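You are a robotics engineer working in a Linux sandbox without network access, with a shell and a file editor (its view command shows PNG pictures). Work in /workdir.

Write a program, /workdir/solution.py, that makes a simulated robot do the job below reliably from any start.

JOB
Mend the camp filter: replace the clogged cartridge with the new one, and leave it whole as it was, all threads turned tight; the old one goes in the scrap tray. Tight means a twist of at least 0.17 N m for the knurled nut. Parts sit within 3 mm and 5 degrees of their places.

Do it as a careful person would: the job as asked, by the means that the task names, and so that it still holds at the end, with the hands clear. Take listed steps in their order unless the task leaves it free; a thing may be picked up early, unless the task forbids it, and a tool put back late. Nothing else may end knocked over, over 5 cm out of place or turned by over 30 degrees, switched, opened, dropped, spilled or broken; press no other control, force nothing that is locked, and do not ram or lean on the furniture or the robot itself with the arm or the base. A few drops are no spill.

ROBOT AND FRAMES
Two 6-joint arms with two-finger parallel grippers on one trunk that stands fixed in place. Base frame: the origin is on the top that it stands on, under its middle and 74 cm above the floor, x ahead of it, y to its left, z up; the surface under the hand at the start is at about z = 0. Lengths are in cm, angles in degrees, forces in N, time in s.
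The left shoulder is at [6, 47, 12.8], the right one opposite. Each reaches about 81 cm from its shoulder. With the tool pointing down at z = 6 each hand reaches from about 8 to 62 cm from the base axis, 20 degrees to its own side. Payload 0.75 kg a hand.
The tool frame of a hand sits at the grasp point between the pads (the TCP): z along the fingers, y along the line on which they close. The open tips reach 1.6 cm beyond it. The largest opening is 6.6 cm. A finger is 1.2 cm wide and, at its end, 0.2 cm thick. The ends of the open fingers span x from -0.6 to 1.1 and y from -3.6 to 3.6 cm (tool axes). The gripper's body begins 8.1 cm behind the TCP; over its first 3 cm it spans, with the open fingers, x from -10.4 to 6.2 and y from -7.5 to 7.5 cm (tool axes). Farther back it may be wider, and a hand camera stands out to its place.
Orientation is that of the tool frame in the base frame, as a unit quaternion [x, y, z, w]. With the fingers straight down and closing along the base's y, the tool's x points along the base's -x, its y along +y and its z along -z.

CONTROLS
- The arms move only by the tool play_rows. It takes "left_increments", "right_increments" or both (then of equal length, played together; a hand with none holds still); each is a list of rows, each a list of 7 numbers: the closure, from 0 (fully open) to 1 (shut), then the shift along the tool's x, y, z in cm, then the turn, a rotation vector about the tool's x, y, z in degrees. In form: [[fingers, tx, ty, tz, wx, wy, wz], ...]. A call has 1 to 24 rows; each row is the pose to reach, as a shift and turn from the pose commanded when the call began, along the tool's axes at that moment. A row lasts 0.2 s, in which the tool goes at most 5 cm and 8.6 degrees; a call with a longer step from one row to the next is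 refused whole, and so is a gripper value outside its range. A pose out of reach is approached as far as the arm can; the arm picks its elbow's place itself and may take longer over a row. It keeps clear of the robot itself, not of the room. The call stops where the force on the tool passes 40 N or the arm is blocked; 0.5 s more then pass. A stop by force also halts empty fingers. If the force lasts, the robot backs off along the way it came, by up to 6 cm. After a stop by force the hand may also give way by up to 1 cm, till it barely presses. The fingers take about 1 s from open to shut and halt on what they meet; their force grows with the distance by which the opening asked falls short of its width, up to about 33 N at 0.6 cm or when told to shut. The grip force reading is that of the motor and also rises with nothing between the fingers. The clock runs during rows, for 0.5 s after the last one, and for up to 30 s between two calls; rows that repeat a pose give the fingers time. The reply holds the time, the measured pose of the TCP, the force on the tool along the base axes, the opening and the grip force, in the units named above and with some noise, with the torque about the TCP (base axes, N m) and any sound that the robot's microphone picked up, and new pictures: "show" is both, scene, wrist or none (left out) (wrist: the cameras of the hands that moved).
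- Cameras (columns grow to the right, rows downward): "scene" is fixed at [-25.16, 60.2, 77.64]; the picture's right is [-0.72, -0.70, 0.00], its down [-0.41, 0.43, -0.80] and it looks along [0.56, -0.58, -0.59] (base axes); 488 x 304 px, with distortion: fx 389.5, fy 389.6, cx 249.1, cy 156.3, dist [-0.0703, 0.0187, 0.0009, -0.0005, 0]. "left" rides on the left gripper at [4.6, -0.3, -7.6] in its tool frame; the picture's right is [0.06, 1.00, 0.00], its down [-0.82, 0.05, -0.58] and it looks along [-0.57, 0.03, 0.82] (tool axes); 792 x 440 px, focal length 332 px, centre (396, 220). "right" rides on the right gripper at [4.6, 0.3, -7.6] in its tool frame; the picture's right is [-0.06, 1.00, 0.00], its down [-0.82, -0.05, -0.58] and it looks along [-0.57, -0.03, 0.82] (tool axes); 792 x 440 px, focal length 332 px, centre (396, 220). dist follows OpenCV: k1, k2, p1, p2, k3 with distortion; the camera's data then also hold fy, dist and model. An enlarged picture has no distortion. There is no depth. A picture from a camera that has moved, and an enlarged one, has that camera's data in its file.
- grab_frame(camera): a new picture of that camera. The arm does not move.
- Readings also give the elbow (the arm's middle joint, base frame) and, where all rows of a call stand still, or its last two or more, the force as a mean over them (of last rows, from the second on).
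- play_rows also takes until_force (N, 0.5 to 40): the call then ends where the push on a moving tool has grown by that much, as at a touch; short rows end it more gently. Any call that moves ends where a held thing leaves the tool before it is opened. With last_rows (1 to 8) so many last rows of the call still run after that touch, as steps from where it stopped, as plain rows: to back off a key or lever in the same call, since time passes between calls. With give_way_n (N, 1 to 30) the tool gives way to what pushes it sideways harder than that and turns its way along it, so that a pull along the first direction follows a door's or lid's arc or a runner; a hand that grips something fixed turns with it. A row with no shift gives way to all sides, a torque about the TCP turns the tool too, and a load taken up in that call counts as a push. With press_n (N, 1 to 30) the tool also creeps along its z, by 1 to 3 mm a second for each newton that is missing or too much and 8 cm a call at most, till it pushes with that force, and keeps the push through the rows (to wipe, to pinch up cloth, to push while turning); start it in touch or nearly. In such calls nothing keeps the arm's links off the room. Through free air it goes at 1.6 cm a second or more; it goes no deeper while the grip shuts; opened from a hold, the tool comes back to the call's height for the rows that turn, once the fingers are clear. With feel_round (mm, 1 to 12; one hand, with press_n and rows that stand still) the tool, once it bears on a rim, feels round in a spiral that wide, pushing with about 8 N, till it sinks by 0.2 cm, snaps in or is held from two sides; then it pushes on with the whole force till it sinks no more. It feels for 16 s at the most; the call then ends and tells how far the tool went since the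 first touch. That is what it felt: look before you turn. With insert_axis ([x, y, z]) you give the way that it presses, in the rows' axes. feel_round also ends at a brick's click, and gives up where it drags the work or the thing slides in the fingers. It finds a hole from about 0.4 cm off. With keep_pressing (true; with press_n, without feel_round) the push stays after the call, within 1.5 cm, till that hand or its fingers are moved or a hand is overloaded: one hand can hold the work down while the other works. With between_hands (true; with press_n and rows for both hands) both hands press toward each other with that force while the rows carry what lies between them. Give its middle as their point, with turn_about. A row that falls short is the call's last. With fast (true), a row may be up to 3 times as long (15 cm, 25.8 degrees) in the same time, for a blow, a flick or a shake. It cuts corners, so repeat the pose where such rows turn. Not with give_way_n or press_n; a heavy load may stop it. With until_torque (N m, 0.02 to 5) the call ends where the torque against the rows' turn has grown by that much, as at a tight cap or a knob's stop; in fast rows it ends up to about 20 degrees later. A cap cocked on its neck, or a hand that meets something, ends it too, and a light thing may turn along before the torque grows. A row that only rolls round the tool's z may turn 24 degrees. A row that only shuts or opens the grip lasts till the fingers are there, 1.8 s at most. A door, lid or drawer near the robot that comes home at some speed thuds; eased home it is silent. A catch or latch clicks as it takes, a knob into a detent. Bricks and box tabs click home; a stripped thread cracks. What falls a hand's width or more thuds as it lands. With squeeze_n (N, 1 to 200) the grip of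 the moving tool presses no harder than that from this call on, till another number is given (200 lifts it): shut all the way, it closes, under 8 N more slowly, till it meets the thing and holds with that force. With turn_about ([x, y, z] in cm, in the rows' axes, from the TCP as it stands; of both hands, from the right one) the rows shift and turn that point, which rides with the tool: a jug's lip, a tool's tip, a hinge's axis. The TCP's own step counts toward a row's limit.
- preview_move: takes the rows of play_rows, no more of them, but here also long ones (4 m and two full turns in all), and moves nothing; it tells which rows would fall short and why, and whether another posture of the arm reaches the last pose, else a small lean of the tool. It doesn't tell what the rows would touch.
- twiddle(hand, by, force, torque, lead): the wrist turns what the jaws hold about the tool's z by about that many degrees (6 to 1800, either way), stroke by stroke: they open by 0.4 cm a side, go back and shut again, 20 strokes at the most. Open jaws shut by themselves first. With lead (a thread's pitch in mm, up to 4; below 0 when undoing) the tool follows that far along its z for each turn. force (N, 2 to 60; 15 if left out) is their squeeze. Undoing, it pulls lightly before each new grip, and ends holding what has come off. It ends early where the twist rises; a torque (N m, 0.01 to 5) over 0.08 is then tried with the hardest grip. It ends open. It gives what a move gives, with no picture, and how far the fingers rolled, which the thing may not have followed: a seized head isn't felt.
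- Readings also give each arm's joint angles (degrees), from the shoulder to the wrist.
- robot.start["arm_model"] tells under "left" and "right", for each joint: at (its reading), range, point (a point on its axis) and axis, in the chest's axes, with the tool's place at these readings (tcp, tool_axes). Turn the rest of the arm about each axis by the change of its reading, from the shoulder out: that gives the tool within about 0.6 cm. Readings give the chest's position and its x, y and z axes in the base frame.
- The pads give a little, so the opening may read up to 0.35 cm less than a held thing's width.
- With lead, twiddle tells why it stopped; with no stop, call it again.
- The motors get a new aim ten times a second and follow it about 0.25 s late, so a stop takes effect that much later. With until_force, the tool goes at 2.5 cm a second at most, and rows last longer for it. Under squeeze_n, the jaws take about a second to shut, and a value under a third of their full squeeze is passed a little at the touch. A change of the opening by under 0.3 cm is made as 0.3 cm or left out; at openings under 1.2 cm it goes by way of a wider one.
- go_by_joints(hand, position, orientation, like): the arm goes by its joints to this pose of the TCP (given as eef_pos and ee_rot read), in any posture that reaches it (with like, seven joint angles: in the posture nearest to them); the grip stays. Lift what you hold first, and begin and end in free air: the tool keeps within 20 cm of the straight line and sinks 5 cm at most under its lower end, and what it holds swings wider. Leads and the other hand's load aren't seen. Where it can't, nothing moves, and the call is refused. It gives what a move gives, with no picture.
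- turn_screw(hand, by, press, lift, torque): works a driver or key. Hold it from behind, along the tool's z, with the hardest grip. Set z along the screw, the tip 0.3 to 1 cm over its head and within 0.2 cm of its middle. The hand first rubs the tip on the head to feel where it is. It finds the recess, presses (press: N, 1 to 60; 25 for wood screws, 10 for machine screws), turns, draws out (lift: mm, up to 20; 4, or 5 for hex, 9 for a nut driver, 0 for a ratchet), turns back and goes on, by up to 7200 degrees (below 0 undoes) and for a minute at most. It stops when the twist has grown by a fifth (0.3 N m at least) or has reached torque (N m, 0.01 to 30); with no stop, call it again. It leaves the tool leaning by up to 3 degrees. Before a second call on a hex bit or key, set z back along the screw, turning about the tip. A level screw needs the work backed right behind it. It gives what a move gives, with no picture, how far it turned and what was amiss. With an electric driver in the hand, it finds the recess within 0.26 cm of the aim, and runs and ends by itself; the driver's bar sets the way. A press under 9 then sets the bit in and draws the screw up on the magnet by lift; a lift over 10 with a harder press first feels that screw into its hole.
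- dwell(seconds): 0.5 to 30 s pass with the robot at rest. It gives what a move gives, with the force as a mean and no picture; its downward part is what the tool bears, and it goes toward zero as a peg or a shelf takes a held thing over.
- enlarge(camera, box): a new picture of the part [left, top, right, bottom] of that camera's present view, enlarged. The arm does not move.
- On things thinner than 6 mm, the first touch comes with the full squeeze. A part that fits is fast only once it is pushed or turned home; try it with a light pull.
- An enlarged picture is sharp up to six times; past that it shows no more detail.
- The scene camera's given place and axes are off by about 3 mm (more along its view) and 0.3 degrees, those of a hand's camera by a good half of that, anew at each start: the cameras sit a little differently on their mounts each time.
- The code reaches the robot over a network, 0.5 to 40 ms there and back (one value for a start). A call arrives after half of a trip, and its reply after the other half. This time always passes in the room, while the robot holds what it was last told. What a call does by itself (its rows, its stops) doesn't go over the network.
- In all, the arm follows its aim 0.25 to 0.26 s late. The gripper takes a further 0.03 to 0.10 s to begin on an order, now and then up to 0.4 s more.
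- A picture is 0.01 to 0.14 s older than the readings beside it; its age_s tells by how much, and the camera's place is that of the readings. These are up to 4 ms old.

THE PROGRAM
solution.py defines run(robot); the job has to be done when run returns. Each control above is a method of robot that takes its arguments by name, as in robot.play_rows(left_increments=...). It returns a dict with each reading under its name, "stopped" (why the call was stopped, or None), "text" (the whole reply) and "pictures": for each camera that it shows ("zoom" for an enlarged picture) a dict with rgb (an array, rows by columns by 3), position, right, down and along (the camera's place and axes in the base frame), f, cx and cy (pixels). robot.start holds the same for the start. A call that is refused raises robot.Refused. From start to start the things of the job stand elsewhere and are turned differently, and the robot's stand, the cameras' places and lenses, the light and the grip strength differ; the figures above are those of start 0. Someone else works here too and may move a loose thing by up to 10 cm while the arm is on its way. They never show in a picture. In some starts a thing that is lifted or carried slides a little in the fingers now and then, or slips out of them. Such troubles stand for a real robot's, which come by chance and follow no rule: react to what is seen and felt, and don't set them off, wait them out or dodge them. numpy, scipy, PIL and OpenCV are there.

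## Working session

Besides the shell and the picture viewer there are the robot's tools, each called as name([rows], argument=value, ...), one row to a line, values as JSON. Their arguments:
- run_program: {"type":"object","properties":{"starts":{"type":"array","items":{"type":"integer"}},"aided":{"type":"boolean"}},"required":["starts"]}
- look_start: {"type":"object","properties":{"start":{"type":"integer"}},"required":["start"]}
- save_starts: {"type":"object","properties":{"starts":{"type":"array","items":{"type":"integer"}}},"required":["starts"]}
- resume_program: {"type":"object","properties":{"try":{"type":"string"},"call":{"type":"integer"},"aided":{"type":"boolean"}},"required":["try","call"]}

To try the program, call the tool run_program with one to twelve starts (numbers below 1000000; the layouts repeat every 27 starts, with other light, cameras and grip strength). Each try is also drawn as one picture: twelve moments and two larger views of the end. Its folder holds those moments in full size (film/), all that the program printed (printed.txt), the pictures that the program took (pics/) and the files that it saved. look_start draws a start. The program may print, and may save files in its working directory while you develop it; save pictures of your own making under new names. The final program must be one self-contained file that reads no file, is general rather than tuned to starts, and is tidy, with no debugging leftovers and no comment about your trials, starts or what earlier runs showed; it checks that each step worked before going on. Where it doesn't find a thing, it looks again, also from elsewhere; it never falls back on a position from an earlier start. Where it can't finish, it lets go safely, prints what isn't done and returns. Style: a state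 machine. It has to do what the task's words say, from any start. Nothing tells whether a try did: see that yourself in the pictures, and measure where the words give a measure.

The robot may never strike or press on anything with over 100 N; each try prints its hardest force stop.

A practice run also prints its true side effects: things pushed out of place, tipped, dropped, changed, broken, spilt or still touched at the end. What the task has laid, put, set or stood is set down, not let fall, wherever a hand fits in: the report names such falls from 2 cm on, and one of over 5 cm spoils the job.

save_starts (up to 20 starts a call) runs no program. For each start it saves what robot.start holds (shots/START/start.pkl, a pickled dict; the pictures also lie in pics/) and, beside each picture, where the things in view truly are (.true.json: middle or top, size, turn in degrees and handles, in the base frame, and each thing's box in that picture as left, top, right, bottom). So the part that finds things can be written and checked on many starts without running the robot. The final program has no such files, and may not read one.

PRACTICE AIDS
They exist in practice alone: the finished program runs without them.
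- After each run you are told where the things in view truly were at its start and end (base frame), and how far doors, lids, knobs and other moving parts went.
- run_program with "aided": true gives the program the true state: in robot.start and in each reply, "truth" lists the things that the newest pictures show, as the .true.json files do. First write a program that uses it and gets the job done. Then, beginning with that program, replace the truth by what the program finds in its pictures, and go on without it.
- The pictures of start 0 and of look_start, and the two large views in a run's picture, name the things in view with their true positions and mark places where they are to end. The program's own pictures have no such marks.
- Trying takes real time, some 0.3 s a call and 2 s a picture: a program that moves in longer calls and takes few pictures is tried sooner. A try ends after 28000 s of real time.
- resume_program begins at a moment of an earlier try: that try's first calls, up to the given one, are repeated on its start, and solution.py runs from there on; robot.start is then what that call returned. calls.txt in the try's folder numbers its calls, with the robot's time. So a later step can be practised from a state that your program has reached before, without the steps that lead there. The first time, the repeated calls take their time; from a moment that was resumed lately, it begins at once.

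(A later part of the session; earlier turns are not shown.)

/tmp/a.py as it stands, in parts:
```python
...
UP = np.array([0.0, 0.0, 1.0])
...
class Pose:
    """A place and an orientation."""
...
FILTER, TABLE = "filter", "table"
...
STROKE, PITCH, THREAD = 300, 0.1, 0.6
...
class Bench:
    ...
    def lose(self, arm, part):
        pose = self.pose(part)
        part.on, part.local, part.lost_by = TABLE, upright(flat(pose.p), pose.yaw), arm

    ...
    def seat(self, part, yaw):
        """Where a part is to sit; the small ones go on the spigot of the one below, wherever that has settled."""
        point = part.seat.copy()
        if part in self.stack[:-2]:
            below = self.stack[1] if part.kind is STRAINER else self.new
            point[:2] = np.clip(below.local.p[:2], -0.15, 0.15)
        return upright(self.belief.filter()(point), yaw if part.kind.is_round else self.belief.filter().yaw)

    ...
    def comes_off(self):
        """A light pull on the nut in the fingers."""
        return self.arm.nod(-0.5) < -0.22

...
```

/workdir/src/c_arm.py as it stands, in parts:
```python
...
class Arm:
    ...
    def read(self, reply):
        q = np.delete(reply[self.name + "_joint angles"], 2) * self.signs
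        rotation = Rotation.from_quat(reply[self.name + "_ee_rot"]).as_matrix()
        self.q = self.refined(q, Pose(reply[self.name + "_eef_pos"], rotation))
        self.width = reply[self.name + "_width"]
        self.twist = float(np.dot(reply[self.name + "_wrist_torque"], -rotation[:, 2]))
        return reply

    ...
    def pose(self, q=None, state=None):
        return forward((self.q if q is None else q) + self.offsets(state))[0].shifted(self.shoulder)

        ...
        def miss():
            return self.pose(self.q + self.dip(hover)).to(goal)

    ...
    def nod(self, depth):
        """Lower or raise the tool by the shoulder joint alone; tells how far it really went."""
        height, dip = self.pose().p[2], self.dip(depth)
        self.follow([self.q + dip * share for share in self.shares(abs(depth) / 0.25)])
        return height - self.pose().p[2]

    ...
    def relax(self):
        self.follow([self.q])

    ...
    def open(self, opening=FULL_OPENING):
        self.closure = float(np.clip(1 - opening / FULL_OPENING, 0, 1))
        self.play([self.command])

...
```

```bash
cd /workdir; cat src/f_job.py | head -420
```

```text
# ---------------------------------------------------------------- the job, as a state machine

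EASY_REACH, FARTHEST_REACH = 48.7, 50.0
HELPER_LEANS = [0, 15, 30, 42]


class Job(Bench):
    """Each state does one step and returns the next state."""

    def __init__(self, robot):
        super().__init__(robot)
        self.home, self.scrapped = None, False
        self.started, self.tight = set(), set(self.nuts)
        self.setbacks = (Trouble, robot.Refused)
        self.interrupted, self.failures = None, 0

    def survey(self):
        """Find the filter, calibrate both arms on it, and chart the table."""
        arms, views = (self.helper, self.arm), {}
        for arm in arms:
            arm.take_command()
            arm.open()
            arm.rest()
        for arm in arms:
            arm.gain, views[arm] = 1.0, []
            for lookout in self.lookouts(arm, 5 * self.failures):
                arm.travel(lookout)
                views[arm].append(arm.look())
            arm.gain = table_gain([view.image for view in views[arm]])
            for view in views[arm]:
                view.image *= arm.gain
            arm.learn_from_fingers(views[arm][-1])
            views[arm] += self.calibrate(arm, views[arm])
            arm.rest()
        for arm in arms:
            for view in views[arm]:
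                view.camera = arm.camera(view.q)
        views = views[self.arm] + views[self.helper]
        for part in (self.tray, self.new):
            if not self.spot(views, part, [part.kind]):
                raise Trouble(f"the {part.name} is nowhere to be seen")
        self.heights = chart(views, self.clouds())
        self.helper, self.arm = sorted(arms, key=lambda arm: arm.distance(self.pose(self.tray).p))
        pose = self.belief.filter()
        bearing = self.arm.bearing(pose.p)
        self.home = upright(pose.p, bearing + wrap(pose.yaw - bearing, 180))
        self.belief.filter_moved(0, 0, to=self.home)
        return self.make_room

    @staticmethod
    def base_patch(views):
        """The rough pose of the filter's blue base; None if these pictures do not show it."""
        colour, z, area = BASE.patch
        patches = [patch for view in views for patch in view.patches(colour, z) if 0.35 * area < patch[1] < 1.6 * area]
        return min(patches, key=lambda patch: abs(patch[1] - area))[0] if patches else None

    def calibrate(self, arm, overview):
        """Look at the filter from several sides."""
        rough = self.base_patch(overview) if self.home is None else self.belief.filter()
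        if rough is None:
            raise Trouble("the filter is nowhere to be seen")
        bearing, distance, views, fixes = arm.bearing(rough.p), arm.distance(rough.p), [], 0
        for back, z, aside, lean in ((15, 29, 0, 0), (11, 25, 35, 8), (11, 25, -35, 8), (20, 23, 0, 20)):
            lookout = arm.out(bearing, min(distance - back, 47), z + 1.5 * self.failures)
            lean += 1.5 * max(distance - back - 47, 0)
            arm.travel(Pose(lookout.p, pointing_down(bearing + aside, lean)))
            views.append(arm.look())
            arm.learn_from_fingers(views[-1])
            if self.home is None:
                self.home = self.base_patch(views) or rough
                self.belief.filter_moved(3, 6, to=self.home)
            fixes += bool(self.sees_filter(arm, views[-1], search=60 if fixes < 2 else 20))
        if fixes < 3:
            self.home = None
            raise Trouble("the filter could not be measured")
        return views

    def work_place(self):
        """The nearest place along the filter's length at which the upright hand reaches both nuts."""
        for shift in [0, *np.arange(1.5, 25, 0.5)]:
            place = self.belief.filter() @ Pose([-shift, 0, 0])
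            if self.arm.distance(place([ROD_OFFSET, 0, 0])) <= (EASY_REACH if shift else FARTHEST_REACH):
                return place
        raise Trouble("the filter cannot be brought within reach")

    def make_room(self):
        """Move the new cartridge aside if it stands where the filter has to go."""
        arm, new = self.arm, self.new
        ends, clouds = (self.belief.filter(), self.work_place()), list(FILTER_BULK)
        if span(ends[1].p - ends[0].p) >= 1:
            clouds.append(PULLING.shifted([-4, 0, 0])(hand_cloud(FULL_OPENING)))
        track = [np.vstack([end(cloud) for end in ends]) for cloud in clouds]
        room, point = self.room(new, extra=track), self.pose(new).p
        if new.on is arm or room.gap(point) < 6.5 or room.approach(arm, CARTRIDGE, point)[0] < 2.5:
            if new.on is not arm:
                self.take(arm, new)
            self.park(arm, new, track)
        return self.draw_near

    def slide(self, place, within):
        """Move the filter along its length, low down so that it does not tip.

        It is drawn by its hose barb, or pushed with both fingertips.
        """
        arm = self.arm
        for _ in range(4):
            way = self.belief.filter().inverse()(place.p)[0]
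            if abs(way) < within:
                return
            hold = PULLING if way < 0 else PUSHING
            self.view_filter()
            arm.open(3.5 if way < 0 else FULL_OPENING)
            arm.travel(self.belief.filter() @ hold.shifted([-4, 0, 5]))
            self.look_at_filter(arm)
            arm.move(self.belief.filter() @ hold.shifted([-1.5, 0, 0.5]), speed=1)
            self.sees_filter(arm, arm.look())
            arm.move(self.belief.filter() @ hold, speed=0.4)
            if way < 0:
                arm.settle(self.belief.filter() @ hold)
                arm.shut(BARB.squeeze)
                if abs(arm.width - BARB.width) > 0.5:
                    raise Trouble("the fingers did not close well on the filter's barb")
            arm.move(place @ hold.shifted([np.sign(way), 0, 0]), speed=0.6)
            self.belief.filter_moved(0.5 + 0.05 * abs(way), 1 + 0.4 * abs(way), to=arm.pose() @ hold.inverse())
            arm.relax()
            arm.open(3.5 if way < 0 else FULL_OPENING)
            arm.move(place @ hold.shifted([-4, 0, 2]), speed=1)
            self.view_filter()
        raise Trouble("the filter does not slide to where it should")

    def view_filter(self):
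        """Look at the filter from some way off; search for it if it is not where it was."""
        arm = self.arm
        for aside in (0, 0, 20, -20):
            pose = self.belief.filter()
            arm.travel(arm.out(arm.bearing(pose.p) + aside, min(arm.distance(pose.p) - 16, 47), 26, 5), self.hang(arm))
            view = arm.look()
            if self.sees_filter(arm, view, search=30):
                return
            patch = self.base_patch([view])
            if patch:
                self.belief.filter_moved(1.5, 5, to=upright(patch.p, pose.yaw + wrap(patch.yaw - pose.yaw, 180)))
        raise Trouble("the filter is not where it was")

    def draw_near(self):
        self.slide(self.work_place(), within=1.3)
        return self.take_apart

    def take_apart(self):
        """Take off the topmost part and park it."""
        part = next((part for part in self.nuts + self.stack[::-1] if part.on != TABLE), None)
        if part is None:
            return self.take_out_old
        if part.on == FILTER and part in self.nuts:
            self.come_to_nut(part)
            if len(self.tight) == 2:
                self.find_roll_axis()
            self.tight.clear()
            self.unscrew(part)
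        elif part.on == FILTER:
            self.take(self.arm, part)
        self.park(self.arm, part)
        return self.take_apart

    def tray_leans(self, room):
        point = flat(self.pose(self.tray).p) + TRAY_FLOOR * UP
        return [lean for lean in HELPER_LEANS if room.approach(self.helper, CARTRIDGE, point, leans=[lean])[0] > 0]

    def relay_spot(self):
        """A place on the table that both arms reach: (point, yaw of the working hand)."""
        room, options = self.room(self.old, self.tray), []
        leans = self.tray_leans(room)
        for point in CELLS[22::2, ::2].reshape(-1, 3):
            if leans and self.arm.distance(point) < 57 and self.helper.distance(point) < 68 and room.gap(point) > 4.5:
                gap, yaw, _ = room.approach(self.arm, CARTRIDGE, point)
                other_gap, _, lean = room.approach(self.helper, CARTRIDGE, point, leans=leans) if gap > 1 else (0, 0, 0)
                if other_gap > 1:
                    reach = max(self.arm.distance(point), self.helper.distance(point), 50)
                    options.append((gap + other_gap + 0.4 * min(room.gap(point), 8) - 0.04 * lean - 0.1 * reach, point, yaw))
        if not options:
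            raise Trouble("there is no place where both arms reach")
        return max(options, key=lambda option: option[0])[1:]

    def helper_can_get(self, part):
        room = self.room(part, self.tray)
        return room.approach(self.helper, part.kind, self.pose(part).p, leans=self.tray_leans(room))[0] > 0.5

    def take_out_old(self):
        """Stand the clogged cartridge where the other arm can get it."""
        arm, old = self.arm, self.old
        if old.on == TABLE and span(self.pose(old)(old.kind.body).mean(0) - self.pose(self.tray).p) < 3:
            self.scrapped = True
            return self.put_together
        if old.on == FILTER or old.on == TABLE and not self.helper_can_get(old):
            self.helper.rest()
            self.take(arm, old)
        if old.on is arm:
            self.set_down(arm, old, *self.relay_spot())
        arm.rest()
        return self.scrap_old

    def scrap_old(self):
        helper, old = self.helper, self.old
        if old.on is not helper:
            self.find(helper, self.tray)
            self.take(helper, old, self.tray_leans(self.room(old, self.tray)))
        self.find(helper, self.tray)
        point = flat(self.pose(self.tray).p) + TRAY_FLOOR * UP
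        lean = angle_between(old.local.axis, -UP)
        self.set_down(helper, old, point, self.room(old, self.tray).approach(helper, CARTRIDGE, point, leans=[lean])[1])
        self.scrapped = True
        helper.rest()
        return self.put_together

    def put_together(self):
        """Put the next part on."""
        part = next((part for part in [self.new] + self.stack if part.on != FILTER or not self.sits(part)), None)
        if part is None:
            return self.start_nuts
        if part.on is not self.arm:
            self.take(self.arm, part)
        self.fit(part)
        return self.put_together

    def start_nuts(self):
        """Put the next nut on its rod."""
        nut = next((nut for nut in self.nuts if nut not in self.started), None)
        if nut is None:
            return self.run_nuts_down
        if nut.on == FILTER:
            self.come_to_nut(nut)
            self.unscrew(nut)
        elif nut.on == TABLE:
            self.take(self.arm, nut)
        self.start_nut(nut)
        self.started.add(nut)
        return self.start_nuts

    def run_nuts_down(self):
        for nut in self.nuts[::-1]:
            self.come_to_nut(nut)
            self.run_down(nut)
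        return self.tighten_nuts

    def tighten_nuts(self):
        nut = next((nut for nut in self.nuts if nut not in self.tight), None)
        if nut is None:
            return self.put_back
        self.come_to_nut(nut)
        self.tighten(nut)
        self.tight.add(nut)
        return self.tighten_nuts

    def put_back(self):
        self.slide(self.home, within=1.5)
        self.arm.rest()
        return None

    # setbacks

    def free_hand(self, arm):
        """Keep what is still held and can come along, let go of all else, and go up."""
        part = self.held(arm)
        if part and abs(arm.width - part.kind.width) > 0.7:
            self.lose(arm, part)
        elif part in self.nuts and np.linalg.norm(self.pose(part).p - self.seat(part, 0).p) < THREAD + 0.25:
            part.on, part.local = FILTER, Pose(part.seat + THREAD * UP)
        arm.relax()
        if not self.held(arm):
            arm.open(max(arm.width + 1.2, 3.5))
        arm.move(arm.pose().raised(2), speed=0.4)
        arm.rise(self.hang(arm))
        arm.take_command()

    def is_in_place(self, part):
        """Look down on the filter to see whether a part is in its place there."""
        arm, before = self.arm, (part.kind, part.on, part.local)
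        kinds = [kind for kind in part.kind.attitudes() if not kind.tilt]
        arm.open()
        arm.travel(self.seat(part, self.work_yaw(part)).raised(kinds[0].clear + 2 + self.failures) @ kinds[0].grasp())
        view = self.look_at_filter(arm)
        for kind in kinds:
            part.kind, part.on, part.local = kind, FILTER, Pose(part.seat + THREAD * UP * (kind is NUT))
            if self.sees(view, part):
                self.note_found(part)
                return True
        part.kind, part.on, part.local = before
        return False

    def check_pile(self):
        """See whether a lost part has dropped back into its place, and whether the topmost ones are still there."""
        order = [self.old, self.new] + self.stack + self.nuts
        pile = [part for part in order if part.on == FILTER]
        loose = [part for part in order[order.index(pile[-1]) + 1 if pile else 0:-2] + self.nuts if part.lost_by is self.arm]
        for part in loose + pile[::-1]:
            if part.on == FILTER and part in self.nuts or self.is_in_place(part):
                return
            self.lose(self.arm, part)

    def recover(self):
        """Get the hands free, see how things stand, and go back to the step that failed."""
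        arm, helper = self.arm, self.helper
        self.free_hand(helper)
        self.free_hand(arm)
        if self.interrupted == self.survey:
            return self.survey
        helper.rest(self.hang(helper))
        part = self.held(arm)
        if part:
            self.park(arm, part)
            self.lose(arm, part)
        self.belief.filter_moved(0.3, 1.5)
        self.view_filter()
        self.check_pile()
        for part in self.parts:
            if part.lost_by is helper:
                arm.rest()
                self.find(helper, part)
                helper.rest()
            elif part.lost_by:
                self.find(arm, part)
        return self.take_out_old if self.interrupted == self.scrap_old else self.interrupted

    def give_up(self):
        """Put down what is held, draw the arms back, and say what is not done."""
        for arm in (self.helper, self.arm):
            try:
                self.free_hand(arm)
                if self.held(arm):
                    self.park(arm, self.held(arm))
                arm.rest()
            except self.setbacks as trouble:
                print(f"Setback: {trouble}")
        if not self.scrapped:
            print("Not done: the clogged cartridge is not in the scrap tray")
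        for part in [self.new] + self.stack + self.nuts:
            if part.on != FILTER:
                print(f"Not done: the {part.name} is not on the filter")
            elif part in self.nuts and part not in self.tight:
                print(f"Not done: the {part.name} is not tight")
        if self.home and span(self.belief.filter().p - self.home.p) > 3:
            print("Not done: the filter is not back where it stood")

    def run(self, state):
        patience = 12
        while state:
            try:
                following = state()
                self.failures *= state == self.recover
            except self.setbacks as trouble:
                print(f"Setback: {trouble}")
                self.interrupted = self.interrupted if state == self.recover else state
                self.failures, patience = self.failures + 1, patience - 1
                following = self.recover if self.failures < 4 and patience else self.give_up
            state = following


def run(robot):
    job = Job(robot)
    job.run(job.survey)
```

```bash
cd /workdir; cat src/f_job.py | tail -n +421
```

```text
(no output)
```

```bash
cd /workdir; grep -n "def " src/e_work.py; sed -n '/def come_to_nut/,$p' src/e_work.py; grep -n "PUSHING\|PULLING" src/*.py | head
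```

```text
19:    def __init__(self, name, kind, seat=(0, 0, 0), gates=(), hover=0.35, on=FILTER):
27:    def __init__(self, robot):
43:    def frame(self, on):
46:    def pose(self, part):
49:    def note(self, part, on, pose):
52:    def lose(self, arm, part):
56:    def cloud(self, part):
59:    def others(self, *but):
62:    def held(self, arm):
65:    def hang(self, arm):
70:    def clouds(self, *but):
75:    def room(self, *but, extra=()):
81:    def in_front(self, view, part):
82:        def depth(thing):
86:    def sees_filter(self, arm, view, search=14):
92:    def look_at_filter(self, arm):
100:    def sight(self, view, part, spread, search=1.0, shift=0):
111:    def is_lone_strainer(view, kind, pose):
118:    def sees(self, view, part, spread=None, share=0.0, search=1.0):
126:    def fits_farther_on(self, view, part, sight):
134:    def guesses(self, view, part, kind):
143:    def spot(self, views, part, kinds):
160:    def lookouts(arm, aside=0.0):
167:    def close_lookouts(arm, point):
175:    def search(self, arm, point):
181:    def examine(self, arm, part, kinds):
190:    def find(self, arm, part):
203:    def note_found(self, part):
212:    def measure(self, arm, part, view):
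230:    def encloses_stack(self, part):
235:    def inspect(self, arm, part, view):
239:    def shows_strainer(self, view):
246:    def work_yaw(self, part):
252:    def close_on(self, arm, part, yaw, lean=None):
256:        def grasp():
275:    def pick(self, arm, part, yaw, lean=None):
286:    def take(self, arm, part, leans=None):
300:    def put_right(self, arm, part):
317:    def draw_clear(self, arm, part, room):
334:    def touch_down(arm):
339:    def let_go(self, arm, part, on):
345:    def set_down(self, arm, part, point, yaw):
347:        def goal():
363:    def free_spot(self, arm, part, extra=()):
371:        def merit(point):
387:    def park(self, arm, part, extra=()):
390:    def seat(self, part, yaw):
398:    def line_up(self, part, yaw, gate, nudge):
402:        def goal():
413:    def hold_over(self, part, yaw):
425:    def passes(self, part, gate):
436:    def fit(self, part):
466:    def sits(self, part):
472:    def nut_grasp(self, nut, roll):
476:    def come_to_nut(self, nut):
483:    def find_roll_axis(self):
491:    def grip_nut(self, nut, roll, squeeze=NUT.squeeze):
502:    def slack(nut):
506:    def turn_nut(self, nut, by, **options):
515:    def release_nut(self):
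520:    def comes_off(self):
524:    def unscrew(self, nut):
540:    def start_nut(self, nut):
565:    def free_turn(self, nut):
569:    def run_down(self, nut):
575:    def tighten(self, nut):
589:    def resists(self, nut):
    def come_to_nut(self, nut):
        arm = self.arm
        arm.open(NUT.opening)
        arm.travel(self.nut_grasp(nut, 0).raised(2.2))
        self.look_at_filter(arm)
        arm.move(self.nut_grasp(nut, 0).raised(0.3), speed=0.6)

    def find_roll_axis(self):
        """Pictures at several rolls of the hand show where the camera sits beside the axis."""
        arm = self.arm
        self.belief.loosen(arm.first + 6, [0.06, 0.06])
        for roll in (0, -STROKE / 2, -STROKE / 5, STROKE / 5):
            arm.roll(roll - arm.q[5])
            self.look_at_filter(arm)

    def grip_nut(self, nut, roll, squeeze=NUT.squeeze):
        """Roll the open hand, centre it on the nut and shut it."""
        arm = self.arm
        arm.roll(roll - arm.q[5])
        self.look_at_filter(arm)
        arm.settle(self.nut_grasp(nut, roll))
        arm.shut(squeeze)
        if not -0.5 < arm.width - NUT.width < 0.25:
            raise Trouble(f"the fingers did not close well on the {nut.name}")

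    @staticmethod
    def slack(nut):
        """By how many degrees a nut can be turned on before it is down on a level yoke."""
        return (nut.local.p[2] - nut.seat[2]) / PITCH * 360

    def turn_nut(self, nut, by, **options):
        before = self.arm.q[5]
        stopped = self.arm.roll(by, **options)
        if nut.on == FILTER:
            height = nut.local.p[2] - PITCH * (self.arm.q[5] - before) / 360
            nut.local.p[2] = nut.seat[2] + np.clip(height - nut.seat[2], -PITCH, THREAD)
        if stopped:
            raise Trouble(f"turning the {nut.name} was stopped: {stopped}")

    def release_nut(self):
        self.arm.relax()
        self.arm.open(NUT.opening)
        self.belief.filter_moved(0.08, 0.4)

    def comes_off(self):
        """A light pull on the nut in the fingers."""
        return self.arm.nod(-0.5) < -0.22

    def unscrew(self, nut):
        """Turn a nut off its rod; the hand is round it."""
        arm = self.arm
        for _ in range(14):
            at_end = nut.local.p[2] > nut.seat[2] + THREAD - PITCH / 3
            self.grip_nut(nut, STROKE / 2)
            self.turn_nut(nut, -STROKE)
            if at_end and self.comes_off():
                nut.on, nut.local = arm, NUT.grasp().inverse()
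                arm.move(arm.pose().raised(1), speed=0.4)
                arm.rise(self.hang(arm))
                self.belief.filter_moved(0.08, 0.4)
                return
            self.release_nut()
        raise Trouble(f"the {nut.name} does not come off")

    def start_nut(self, nut):
        """Set a held nut on its rod and turn it till the thread holds."""
        arm, probe = self.arm, 70
        yaw = arm.bearing(self.seat(nut, 0).p) + STROKE / 2
        self.hold_over(nut, yaw)
        for nudge in NUDGES:
            self.line_up(nut, yaw, nut.gates[0], nudge)
            off = NUT.grasp() @ nut.local
            if span(off.p) > 0.35 or abs(off.p[2]) > 0.6 or off.tilt > NUT.blur + 2:
                raise Trouble(f"the {nut.name} sits askew in the fingers")
            depth = self.pose(nut).p[2] - nut.seat[2] - THREAD + 0.3
            if arm.nod(depth) > depth - 0.12:
                arm.nod(0.3)
            self.turn_nut(nut, probe, speed=8)
            self.belief.filter_moved(0.08, 0.4)
            arm.relax()
            if not self.comes_off():
                nut.on, nut.local = FILTER, Pose(nut.seat + (THREAD - PITCH * probe / 360) * UP)
                arm.relax()
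                self.turn_nut(nut, STROKE - probe)
                return self.release_nut()
            arm.nod(-0.6)
            arm.roll(-probe)
        raise Trouble(f"the {nut.name} does not take the thread")

    def free_turn(self, nut):
        """How far a nut can surely be turned on before the yoke, which rocks on the dome, bears on both."""
        return min(self.slack(nut), sum(self.slack(each) for each in self.nuts) - 200)

    def run_down(self, nut):
        while self.free_turn(nut) > STROKE / 3:
            self.grip_nut(nut, -STROKE / 2)
            self.turn_nut(nut, min(self.free_turn(nut), STROKE))
            self.release_nut()

    def tighten(self, nut):
        """Turn a nut on in small steps till the wrist feels that it is tight."""
        arm, strained = self.arm, 0
        for _ in range(6):
            self.grip_nut(nut, -STROKE / 2, squeeze=200)
            while arm.q[5] < STROKE / 2 - 10 and strained < 120:
                gently = arm.twist >= SNUG or arm.q[5] < 12 - STROKE / 2
                self.turn_nut(nut, 5 if gently else 20)
                strained = strained + 5 if arm.twist >= SNUG else 0
                if arm.twist >= TIGHT and self.resists(nut) and self.resists(nut):
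                    return self.release_nut()
            self.release_nut()
        raise Trouble(f"the {nut.name} does not get tight")

    def resists(self, nut):
        """Whether the twist of a tight nut comes again after the arm has shed all strain."""
        self.arm.relax()
        self.turn_nut(nut, 3)
        return self.arm.twist >= TIGHT
src/b2_models.py:146:PULLING, PUSHING = Pose([-10.5, -2, 0]) @ BARB.grasp(), Pose([-9.9, -0.3, 0.5]) @ BARB.grasp()
src/f_job.py:93:            clouds.append(PULLING.shifted([-4, 0, 0])(hand_cloud(FULL_OPENING)))
src/f_job.py:112:            hold = PULLING if way < 0 else PUSHING
```

```bash
cd /workdir; ls runs | tail -30; cat dev/dbg2.py | head -80
```

```text
056_start410
056_start411
058_start411
059_start408
060_start412
060_start413
060_start414
060_start415
060_start416
060_start417
060_start418
060_start419
060_start420
060_start421
060_start422
060_start423
061_start414
061_start421
061_start423
061_start424
061_start425
061_start426
061_start427
061_start428
061_start429
061_start430
061_start431
061_start432
062_start423
062_start425


# ======== development only
import pickle, time, zlib, os, traceback, functools, json
np.set_printoptions(precision=2, suppress=True, linewidth=250)
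_LOG = open('log.txt', 'w')
NAMES = {'dome': 'filter dome', 'yoke': 'yoke bar', 'strainer': 'strainer disc', 'near nut': 'knurled nut', 'far nut': 'knurled nut'}
class Spy:
    def __init__(s, robot):
        s._r = robot; s.start = robot.start; s.Refused = robot.Refused; s.n = 0; s.clock = 0; s.truth = {}; s.last = robot.start; s.pics = 0
        s.note(robot.start)
    def note(s, r):
        s.clock = r.get('clock', s.clock)
        if 'right_force' in r: s.last = r
        if 'truth' in r:
            T = {}
            for x in r['truth']: T.setdefault(x['name'], []).append(x)
            s.truth = T
    def __getattr__(s, name):
        def call(**kw):
            try: r = getattr(s._r, name)(**kw)
            except s.Refused as e:
                log('  REFUSED', name, e); raise
            s.n += 1; s.note(r)
            extra = [l for l in r.get('text', '').split('\n') if l and not l.startswith(('left_', 'right_', 'clock', 'chest', 'left joints', 'right joints')) and 'times; it has' not in l and l != 'taken' and not l.startswith('stops so far')]
            if extra or r.get('stopped'): log('  ROBOT:', name, r.get('stopped'), extra)
            return r
        return call
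SPY = [None]; DEPTH = [0]; JOB = [None]
def log(*a):
    print('[%d %.0fs]' % (SPY[0].n, SPY[0].clock) + ' ' * DEPTH[0], *a, file=_LOG); _LOG.flush()
def true_of(part):
    T = SPY[0].truth.get(NAMES.get(part.name, part.name), [])
    if not T or part.local is None: return ''
    P = JOB[0].pose(part) @ getattr(part.kind, 'rest', Pose()); mid = P(UP * part.kind.standing.height / 2)
    t = min(T, key=lambda x: np.linalg.norm(np.array(x['centre']) - mid))
    s = 'true %s tilt %s err %s' % (t['centre'], t['tilt'], mid - t['centre'])
    if not part.kind.standing.is_round: s += ' yaw err %.1f' % wrap(P.yaw - t['yaw'], 180)
    return s
def true_filter():
    T = SPY[0].truth.get('filter base'); F = JOB[0].belief.filter()
    return 'F %s %.1f' % (F.p[:2], F.yaw) + (' err %s %.1f tilt %s' % (F.p[:2] - T[0]['centre'][:2], wrap(F.yaw - T[0]['yaw'], 180), T[0]['tilt']) if T else '')
def keep(view, tag, **more):
    d = dict(view.__dict__); d['image'] = cv2.imencode('.jpg', np.clip(d['image'], 0, 255).astype(np.uint8), [1, 95])[1]; d['camera'] = (view.camera.p, view.camera.R); d.update(more)
    open('v%04d_%s.pkl' % (view.n, tag.replace(' ', '_')), 'wb').write(zlib.compress(pickle.dumps(d), 1))
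def short(a):
    if isinstance(a, Part): return a.name
    if isinstance(a, Arm): return a.name[0]
    if isinstance(a, Pose): return 'P%s' % a.p
    if isinstance(a, (View, list)): return ''
    if isinstance(a, float): return '%.2f' % a
    return str(a)
def hook(cls, name, before=None, after=None):
    f = getattr(cls, name)
    @functools.wraps(f)
    def g(self, *a, **k):
        if before: log(name, *[short(x) for x in a]); DEPTH[0] += 1
        try: r = f(self, *a, **k)
        finally:
            if before: DEPTH[0] -= 1
        if after: after(self, r, *a, **k)
        return r
    setattr(cls, name, g)
for n in 'take put_right draw_clear examine set_down fit unscrew start_nut tighten run_down find slide line_up close_on calibrate view_filter is_in_place'.split(): hook(Job, n, before=True)
_locate = locate; LAST = [None]
def locate(*a, **k):
    LAST[0] = _locate(*a, **k); return LAST[0]
def ms(): return '%d/%.2f' % (LAST[0].matched, LAST[0].share)
def _look(arm, view):
    view.n = SPY[0].n; view.truth = SPY[0].truth; view.hand = (arm.pose().p, arm.pose().R); view.arm = arm.name; view.width = arm.width
    view.parts = {p.name: (str(getattr(p.on, 'name', p.on)), JOB[0].pose(p).p, JOB[0].pose(p).R) for p in JOB[0].parts if p.local is not None}
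    view.filter = JOB[0].belief.state[26:].copy()
    if KEEP: keep(view, arm.name[0])
hook(Arm, 'placed', after=lambda a, r, v: _look(a, r))
hook(Job, 'sees_filter', after=lambda j, r, arm, view, **k: log('filter', arm.name[0], r, ms(), true_filter(), arm.errors()))
hook(Job, 'sees', after=lambda j, r, view, part, *a, **k: log('sees', part.name, r, ms(), part.local.p, 'tilt', LAST[0].pose.axis[:2] * 57.3, true_of(part)))
hook(Job, 'shows_strainer', after=lambda j, r, view: log('strainer shows', r))
hook(Job, 'measure', after=lambda j, r, arm, part, view: (not r or angle_between(part.local.axis, -UP) > part.kind.lean + 3) and log('measure', r, part.name, part.local.p, part.local.axis, true_of(part)))
hook(Job, 'spot', after=lambda j, r, views, part, kinds: log('spot', part.name, r, 'as', part.kind.tilt, part.local and '%.0f' % part.local.yaw, part.local and part.local.p, true_of(part)))
def F(arm): r = SPY[0].last; return 'F %s' % r[arm.name + '_force']
```

```bash
cd /workdir; cmp solution.py final_v5.py && echo same; grep -n "lead" src/c_arm.py; sed -n 136,150p src/b2_models.py; ls runs/062_start425 | grep -v '^v' | head -60
```

```text
same
206:        """Pass through these joint readings, leading each joint by its friction."""
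286:        lead = 0.0
290:            depth = lead - miss()[2]
291:            lead = np.clip(depth - self.nod(depth), -0.3, 0.3)
TRAY = Kind(box(6.5, 5.5, 0, 2.5), [Outline(rounded_box(6.5, 5.5, 0, 2.5, 0.8), redder)],
            (is_red, 2.0, 143), is_round=False)
BASE = Kind(box(9.6, 6, 0, 3), [Outline(rounded_box(9.52, 6, 0, 2.85, 0.56), bluer, between(1.4, 3), step=2)],
            (is_blue, 2.4, 230), is_round=False)
BASE_RIMS = ([box(9.9, 0.4, 2, 3) + [0, y, 0] for y in (-6, 6)] + [box(0.4, 6.4, 2, 3) + [x, 0, 0] for x in (-9.5, 9.5)])
ROD = lathe((0.3, 3.5), (0.3, ROD_TOP - 0.15), (0.19, ROD_TOP))
ROD_EDGES = [edge.shifted([x, 0, 0]) for x in (-ROD_OFFSET, ROD_OFFSET) for edge in (
    Outline(ROD, differs, between(5, 18.2), step=4), Outline(ROD, differs, between(18.5, 19), step=1.5, detail=15))]
FILTER_BULK = [BASE.body, box(6.6, 3, 0, 19.7)] + [box(1.1, 0.6, 0, 2.1) + [10.6 * end, 2 * end, 0] for end in (-1, 1)]
BARB = Kind(disc(0.45, 1, 2), [], (None, 2, 2), width=0.9, tips=0.85, squeeze=200, lean=42)
PULLING, PUSHING = Pose([-10.5, -2, 0]) @ BARB.grasp(), Pose([-9.9, -0.3, 0.5]) @ BARB.grasp()

FINGER = np.array([[-1.36, 0.313, -1.5], [-0.2, -0.02, FINGERTIP], [0.678, -0.018, FINGERTIP],
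                   [0.725, 0.393, FINGERTIP], [1.324, 1.813, -1.5]])

calls.txt
film
film.png
follow.txt
log.txt
pics
printed.txt
s0000_survey.pk
s0047_make_room.pk
s0071_draw_near.pk
s0091_take_apart.pk
s0175_take_apart.pk
s0256_take_apart.pk
s0278_take_apart.pk
s0304_take_apart.pk
s0327_take_apart.pk
s0349_take_apart.pk
s0349_take_out_old.pk
s0374_scrap_old.pk
s0405_put_together.pk
s0438_put_together.pk
s0471_put_together.pk
s0502_put_together.pk
s0541_put_together.pk
s0592_put_together.pk
s0592_start_nuts.pk
s0629_start_nuts.pk
s0668_run_nuts_down.pk
s0668_start_nuts.pk
solution.py
```

```bash
cd /workdir; cp -r src src_bak10; python3 - <<'E'
p='src/c_arm.py'; s=open(p).read()
old='''        lead = 0.0
        for _ in range(4):
            if abs(miss()[2]) < 0.13:
                break
            depth = lead - miss()[2]
            lead = np.clip(depth - self.nod(depth), -0.3, 0.3)
'''
new='''        leads = {1: 0.0, -1: 0.0}
        for _ in range(4):
            if abs(miss()[2]) < 0.13:
                break
            way = 1 if miss()[2] < 0 else -1
            step = max(abs(miss()[2]) + leads[way], 0.03)
            leads[way] = np.clip(step - way * self.nod(way * step), -0.3, 0.3)
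'''
assert old in s; open(p,'w').write(s.replace(old,new))
p='src/f_job.py'; s=open(p).read()
old='''        if part and abs(arm.width - part.kind.width) > 0.7:
            self.lose(arm, part)
        elif part in self.nuts and np.linalg.norm(self.pose(part).p - self.seat(part, 0).p) < THREAD + 0.25:
            part.on, part.local = FILTER, Pose(part.seat + THREAD * UP)
        arm.relax()
'''
new='''        arm.relax()
        if part and abs(arm.width - part.kind.width) > 0.7:
            self.lose(arm, part)
        elif part in self.nuts and np.linalg.norm(self.pose(part).p - self.seat(part, 0).p) < THREAD + 0.25:
            if not self.comes_off():
                part.on, part.local = FILTER, Pose(part.seat + THREAD * UP)
                arm.relax()
'''
assert old in s; open(p,'w').write(s.replace(old,new))
E
ls runs/061_start425 runs/061_start425/film; grep -n "filter\|slide" runs/062_start425/log.txt | sed -n 1,40p | cut -c1-110; tail -30 runs/061_start425/calls.txt | cut -c1-200; cat runs/061_start425/follow.txt | head -30 | cut -c1-300
```

```text
runs/061_start425:
calls.txt
film
film.png
pics
printed.txt
solution.py

runs/061_start425/film:
00_0s.png
01_34s.png
02_87s.png
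03_126s.png
04_199s.png
05_280s.png
06_430s.png
07_595s.png
08_734s.png
09_860s.png
10_1064s.png
11_1181s.png
3:[19 18s]  filter l True 174/0.91 F [36.48  4.83] 89.0 err [-0.52 -0.17] -1.0 tilt 0 [ 0.19 -0.25 -0.4  -1.31
4:[21 20s]  filter l True 189/0.93 F [36.53  4.74] 90.0 err [-0.47 -0.26] 0.0 tilt 0 [-0.16 -0.02 -0.49 -1.39 
5:[23 23s]  filter l True 175/0.94 F [36.64  4.6 ] 89.8 err [-0.36 -0.4 ] -0.2 tilt 0 [-0.1   0.27 -0.92 -1.31
6:[25 25s]  filter l True 189/0.95 F [36.61  4.51] 89.7 err [-0.39 -0.49] -0.3 tilt 0 [-0.2   0.35 -1.01 -1.37
8:[40 40s]  filter r True 181/0.96 F [36.9   4.72] 90.0 err [-0.1  -0.28] 0.0 tilt 0 [ 0.91 -0.25 -0.07 -1.44 
9:[42 42s]  filter r True 164/0.96 F [37.01  4.73] 90.2 err [ 0.01 -0.27] 0.2 tilt 0 [ 0.72 -0.18 -0.12 -1.64 
10:[44 45s]  filter r True 174/0.93 F [36.96  4.78] 90.1 err [-0.04 -0.22] 0.1 tilt 0 [ 0.91 -0.18 -0.06 -1.59
11:[46 47s]  filter r True 183/0.94 F [36.99  4.83] 90.1 err [-0.01 -0.17] 0.1 tilt 0 [ 0.92 -0.11 -0.3  -1.58
30:[71 80s] slide P[ 37.03 -15.17   0.  ]
31:[71 80s]  view_filter
32:[74 83s]   filter r True 178/0.88 F [37.    4.84] 90.1 err [-0.   -0.16] 0.1 tilt 0 [ 0.89 -0.1  -0.3  -1.5
33:[78 89s]  filter r True 65/0.72 F [37.17  4.82] 90.5 err [ 0.17 -0.18] 0.5 tilt 0 [ 0.38  0.15  0.09 -1.57 
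34:[80 91s]  filter r True 34/1.00 F [37.22  4.87] 90.6 err [ 0.22 -0.13] 0.6 tilt 0 [ 0.39  0.34 -0.11 -1.53 
38:[87 106s]  view_filter
39:[91 112s]   filter r True 156/0.92 F [ 37.51 -15.12] 86.3 err [ 0.31 -0.12] 0.3 tilt 0 [ 0.43  0.44 -0.62 -
41:[95 116s] filter r True 333/0.98 F [ 37.7  -15.12] 86.0 err [ 0.5  -0.12] 0.0 tilt 0 [ 0.49  0.56 -0.64 -1.
42:[98 118s] filter r True 350/0.94 F [ 37.72 -15.12] 86.0 err [ 0.52 -0.12] 0.0 tilt 0 [ 0.5   0.56 -0.64 -1.
43:[100 120s] filter r True 299/0.77 F [ 37.66 -15.07] 86.1 err [ 0.46 -0.07] 0.1 tilt 0 [ 0.46  0.48 -0.65 -1
44:[102 122s] filter r True 374/0.83 F [ 37.65 -15.07] 86.1 err [ 0.45 -0.07] 0.1 tilt 0 [ 0.45  0.47 -0.64 -1
45:[104 124s] filter r True 345/0.85 F [ 37.66 -15.07] 86.1 err [ 0.46 -0.07] 0.1 tilt 0 [ 0.45  0.45 -0.64 -1
47:[106 126s]  filter r True 230/0.82 F [ 37.65 -15.07] 86.1 err [ 0.45 -0.07] 0.1 tilt 0 [ 0.43  0.46 -0.61 -
52:[113 136s]  filter r True 225/0.82 F [ 37.67 -15.04] 86.1 err [ 0.47 -0.04] 0.1 tilt 0 [ 0.43  0.49 -0.59 -
57:[120 147s]  filter r True 240/0.85 F [ 37.68 -15.01] 85.9 err [ 0.48 -0.01] -0.1 tilt 0 [ 0.44  0.52 -0.58 
62:[127 157s]  filter r True 234/0.83 F [ 37.7 -15. ] 85.8 err [ 0.5 -0. ] -0.2 tilt 0 [ 0.44  0.54 -0.57 -1.7
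67:[134 168s]  filter r True 247/0.86 F [ 37.68 -15.  ] 85.8 err [0.48 0.  ] -0.2 tilt 0 [ 0.44  0.55 -0.56 -1
72:[142 180s]  filter r True 252/0.87 F [ 37.7 -15. ] 85.8 err [0.5 0. ] -0.2 tilt 0 [ 0.44  0.56 -0.56 -1.72 
77:[149 191s]  filter r True 245/0.85 F [ 37.72 -15.  ] 85.8 err [0.52 0.  ] -0.2 tilt 0 [ 0.45  0.56 -0.56 -1
83:[158 204s]  filter r True 263/0.90 F [ 37.73 -14.99] 85.8 err [0.53 0.01] -0.2 tilt 0 [ 0.45  0.57 -0.55 -1
95:[180 235s] filter r True 217/0.94 F [ 37.64 -15.08] 86.3 err [ 0.44 -0.08] 0.3 tilt 0 [ 0.47  0.51 -0.52 -1
97:[183 239s]  filter r True 324/0.91 F [ 37.63 -15.06] 86.1 err [ 0.43 -0.06] 0.1 tilt 0 [ 0.44  0.38 -0.42 -
102:[190 249s]  filter r True 318/0.91 F [ 37.62 -15.02] 86.1 err [ 0.42 -0.02] 0.1 tilt 0 [ 0.43  0.4  -0.42 
108:[199 263s]  filter r True 313/0.91 F [ 37.65 -15.02] 86.1 err [ 0.45 -0.02] 0.1 tilt 0 [ 0.43  0.4  -0.42 
114:[207 274s]  filter r True 313/0.89 F [ 37.57 -14.96] 86.4 err [0.37 0.04] 0.4 tilt 0 [ 0.42  0.41 -0.42 -1
119:[214 284s]  filter r True 318/0.89 F [ 37.57 -14.95] 86.5 err [0.37 0.05] 0.5 tilt 0 [ 0.42  0.41 -0.43 -1
125:[222 296s]  filter r True 321/0.92 F [ 37.49 -14.79] 86.2 err [0.59 0.01] 1.2 tilt 0 [ 0.41  0.41 -0.44 -1
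130:[230 309s]  filter r True 320/0.88 F [ 37.46 -14.77] 85.9 err [0.56 0.03] 0.9 tilt 0 [ 0.41  0.41 -0.44 -1
135:[238 322s]  filter r True 313/0.86 F [ 37.43 -14.8 ] 85.7 err [0.53 0.  ] 0.7 tilt 0 [ 0.41  0.42 -0.45 -1
149:[261 355s]   filter r True 139/1.00 F [ 37.37 -14.8 ] 85.4 err [0.47 0.  ] 0.4 tilt 0 [ 0.4   0.42 -0.48 -
151:[263 357s]   filter r True 98/1.00 F [ 37.37 -14.8 ] 85.3 err [0.47 0.  ] 0.3 tilt 0 [ 0.41  0.42 -0.46 -1
165:[284 384s]   filter r True 208/0.94 F [ 37.41 -14.78] 85.3 err [0.51 0.02] 0.3 tilt 0 [ 0.42  0.39 -0.49 -
906 1139.3 s play_rows
907 1140.0 s play_rows
908 1140.7 s play_rows
909 1141.5 s play_rows
910 1142.2 s play_rows
911 1142.9 s play_rows
912 1143.6 s play_rows
913 1144.3 s play_rows
914 1145.0 s play_rows
915 1146.0 s play_rows
916 1147.1 s play_rows
917 1147.8 s go_by_joints
918 1151.4 s play_rows
919 1151.4 s grab_frame
920 1152.5 s play_rows
921 1155.7 s play_rows
922 1157.6 s play_rows
923 1157.6 s grab_frame
924 1159.6 s play_rows
925 1159.6 s grab_frame
926 1161.2 s play_rows
927 1166.5 s play_rows
928 1169.4 s play_rows
929 1170.1 s play_rows
930 1170.8 s play_rows
931 1172.6 s play_rows
932 1175.0 s play_rows
933 1177.7 s play_rows
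934 1177.7 s grab_frame
935 1181.1 s play_rowscat: runs/061_start425/follow.txt: No such file or directory
```

View /workdir/runs/061_start425/film.png

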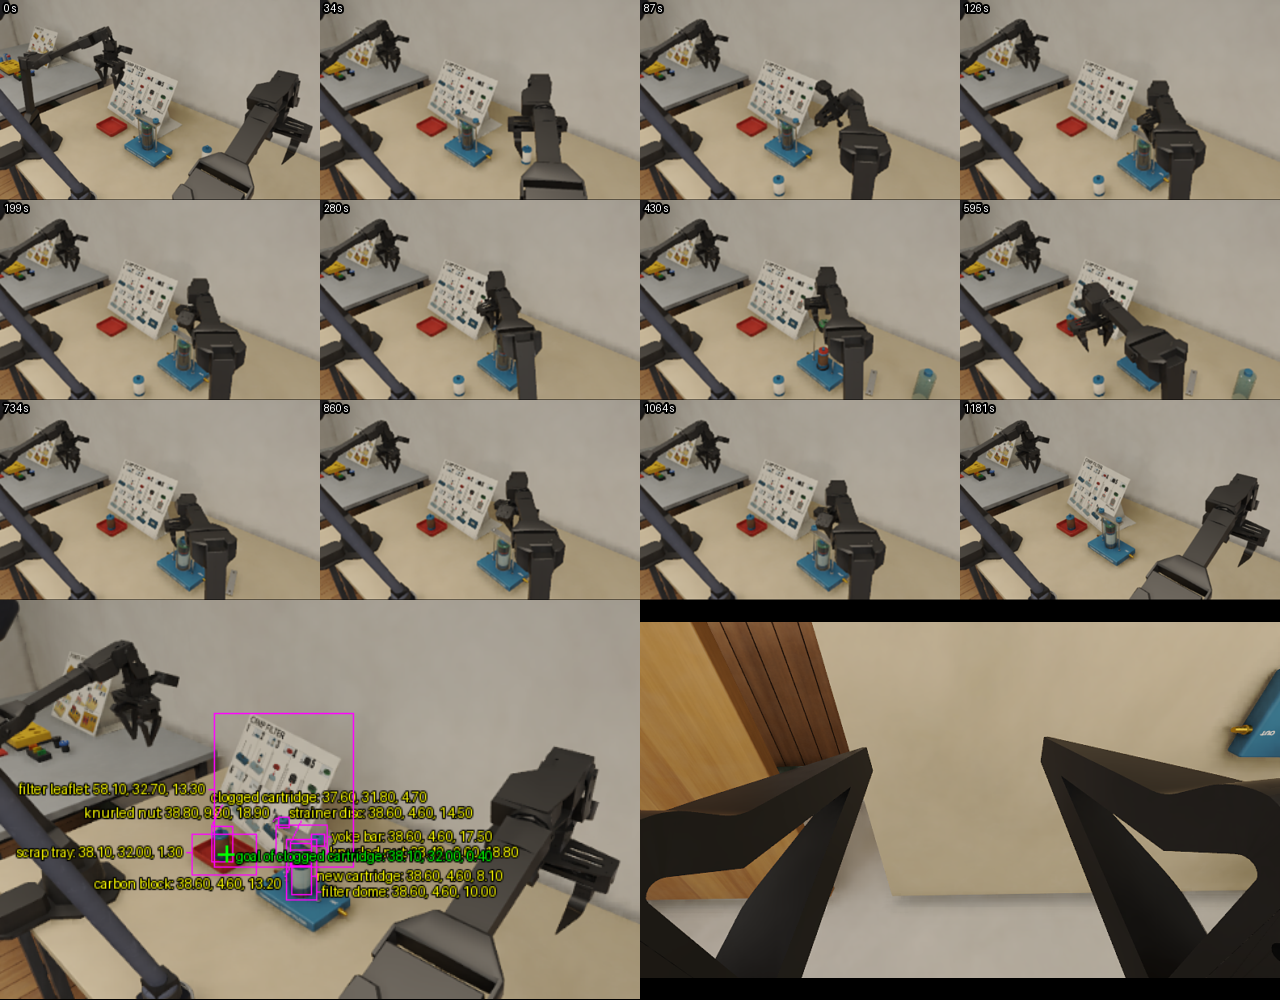

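```bash
cd /workdir; tail -n +80 dev/dbg2.py | cut -c1-220; grep -n "def shifted\|def nudged\|def flat\|def to(" -A4 src/a_geom.py
```

```text
def F(arm): r = SPY[0].last; return 'F %s' % r[arm.name + '_force']
hook(Arm, 'nod', after=lambda a, r, d: log('nod %.2f -> %.2f' % (d, r), 'z %.2f' % a.pose().p[2], F(a)))
hook(Arm, 'shut', after=lambda a, r, s: log('shut', a.width, SPY[0].last[a.name + '_finger_force'], F(a)))
hook(Arm, 'roll', after=lambda a, r, by, *x, **k: a.closure == 1 and log('roll %.0f' % by, 'q6 %.1f lag %.1f twist %.2f' % (a.q[5], a.command[5] - a.q[5], a.twist), a.width, F(a)))
hook(Arm, 'settle', after=lambda a, r, goal, point=(0, 0, 0), hover=0, **k: log('settled', a.pose(a.q + a.dip(hover))(point) - goal(point), goal.to(a.pose(a.q + a.dip(hover)))[3:]))
KEEP = True
KINDS = dict(NUT=NUT, YOKE=YOKE, DOME=DOME, STRAINER=STRAINER, BLOCK=BLOCK, TOPPED_BLOCK=TOPPED_BLOCK, RING=RING, CARTRIDGE=CARTRIDGE, TRAY=TRAY)
def dump(job, state):
    class P(pickle.Pickler):
        def persistent_id(s, o):
            if o is SPY[0]: return ('robot', 0)
            if o is job.setbacks: return ('setbacks', 0)
            if callable(o) and getattr(o, '__self__', None) is job: return ('state', o.__name__)
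            if isinstance(o, Fallen): return ('fallen', next(k for k, v in KINDS.items() if v is o.standing), float(o.tilt))
            if isinstance(o, Kind): return ('kind', next(k for k, v in KINDS.items() if v is o))
            if isinstance(o, type) and o.__name__ in ('Arm', 'Belief', 'Part', 'Pose'): return ('class', o.__name__)
    with open('s%04d_%s.pk' % (SPY[0].n, state.__name__), 'wb') as f: P(f).dump((job.__dict__, state.__name__, SPY[0].n))
def undump(path):
    class U(pickle.Unpickler):
        def persistent_load(s, i): return SPY[0] if i[0] == 'robot' else Fallen(KINDS[i[1]], i[2]) if i[0] == 'fallen' else KINDS[i[1]] if i[0] == 'kind' else (Trouble, SPY[0].Refused) if i[0] == 'setbacks' else getattr(
    job = Job.__new__(Job); d, name, n = U(open(path, 'rb')).load(); job.__dict__.update(d); SPY[0].n = n
    b = job.belief
    for p in job.parts + [job.__dict__.get('strainer', job.old)]: p.__dict__.setdefault('lost_by', None)
    job.__dict__.setdefault('strainer', Part("strainer disc", STRAINER, (0, 0, 14), [0.8], on=TABLE))
    for a in (job.arm, job.helper): a.__dict__.setdefault('relative_calls', 99)
    if len(b.state) == 27:
        k = list(range(12)) + list(range(13, 25)) + [26, 27, 28]; s = np.zeros(29); D = np.eye(29); s[k] = b.state; D[np.ix_(k, k)] = b.doubt; b.state, b.doubt = s, D
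        for a in (job.arm, job.helper): a.first = 0 if a.name == 'right' else 13
    return job, getattr(job, name)
def wrap_state(name):
    f = getattr(Job, name)
    @functools.wraps(f)
    def g(job):
        dump(job, getattr(job, name)); log('== STATE', name, time.strftime('%H:%M:%S'))
        if name == STOP_AT: return None
        try: return f(job)
        except Exception as e:
            log('!! TROUBLE', e, ' < '.join(f.name for f in traceback.extract_tb(e.__traceback__)[::-1] if f.name not in ('g', 'step'))); raise
    setattr(Job, name, g)
for n in 'survey make_room draw_near take_apart take_out_old scrap_old put_together start_nuts run_nuts_down tighten_nuts put_back recover give_up'.split(): wrap_state(n)
RESUME = None; STOP_AT = None
def run(robot):
    SPY[0] = Spy(robot)
    try:
        if RESUME:
            job, state = undump('/workdir/runs/' + RESUME); JOB[0] = job
            job.run(state)
        else:
            JOB[0] = Job(SPY[0]); JOB[0].run(JOB[0].survey)
    except Exception:
        log(traceback.format_exc()); print(traceback.format_exc().split('\n')[-2])
    print('calls', SPY[0].n, 'clock', SPY[0].clock)
_FOL = open('follow.txt', 'w'); _follow = Arm.follow
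def follow(arm, path):
    path = np.array([arm.q] + list(path)); _follow(arm, path[1:])
    who = traceback.extract_stack(limit=2)[0].name
    print(json.dumps([SPY[0].n, arm.name, who, arm.closure] + [np.round(x, 3).tolist() for x in (path[0], path[-2], path[-1], arm.command, arm.q)]), file=_FOL); _FOL.flush()
Arm.follow = follow
hook(Job, 'sits', after=lambda j, r, part: r or log('sits', part.name, r, (j.belief.filter().inverse() @ j.pose(part)).p - part.seat))
57:def flat(v):
58-    return np.array([v[0], v[1], 0.0])
59-
60-
61-def span(v):
--
102:    def shifted(self, by):
103-        return Pose(self.p + by, self.R)
104-
105-    def raised(self, by):
106-        return self.shifted(UP * by)
--
108:    def nudged(self, x):
109-        """Shifted by x[:3] and turned about its own origin by x[3:], both along the world's axes."""
110-        return Pose(self.p + x[:3], turn(x[3:]) @ self.R)
111-
112:    def to(self, other):
113-        """The nudge that leads to the other pose."""
114-        return np.r_[other.p - self.p, rotvec(other.R @ self.R.T)]
115-
116-
```

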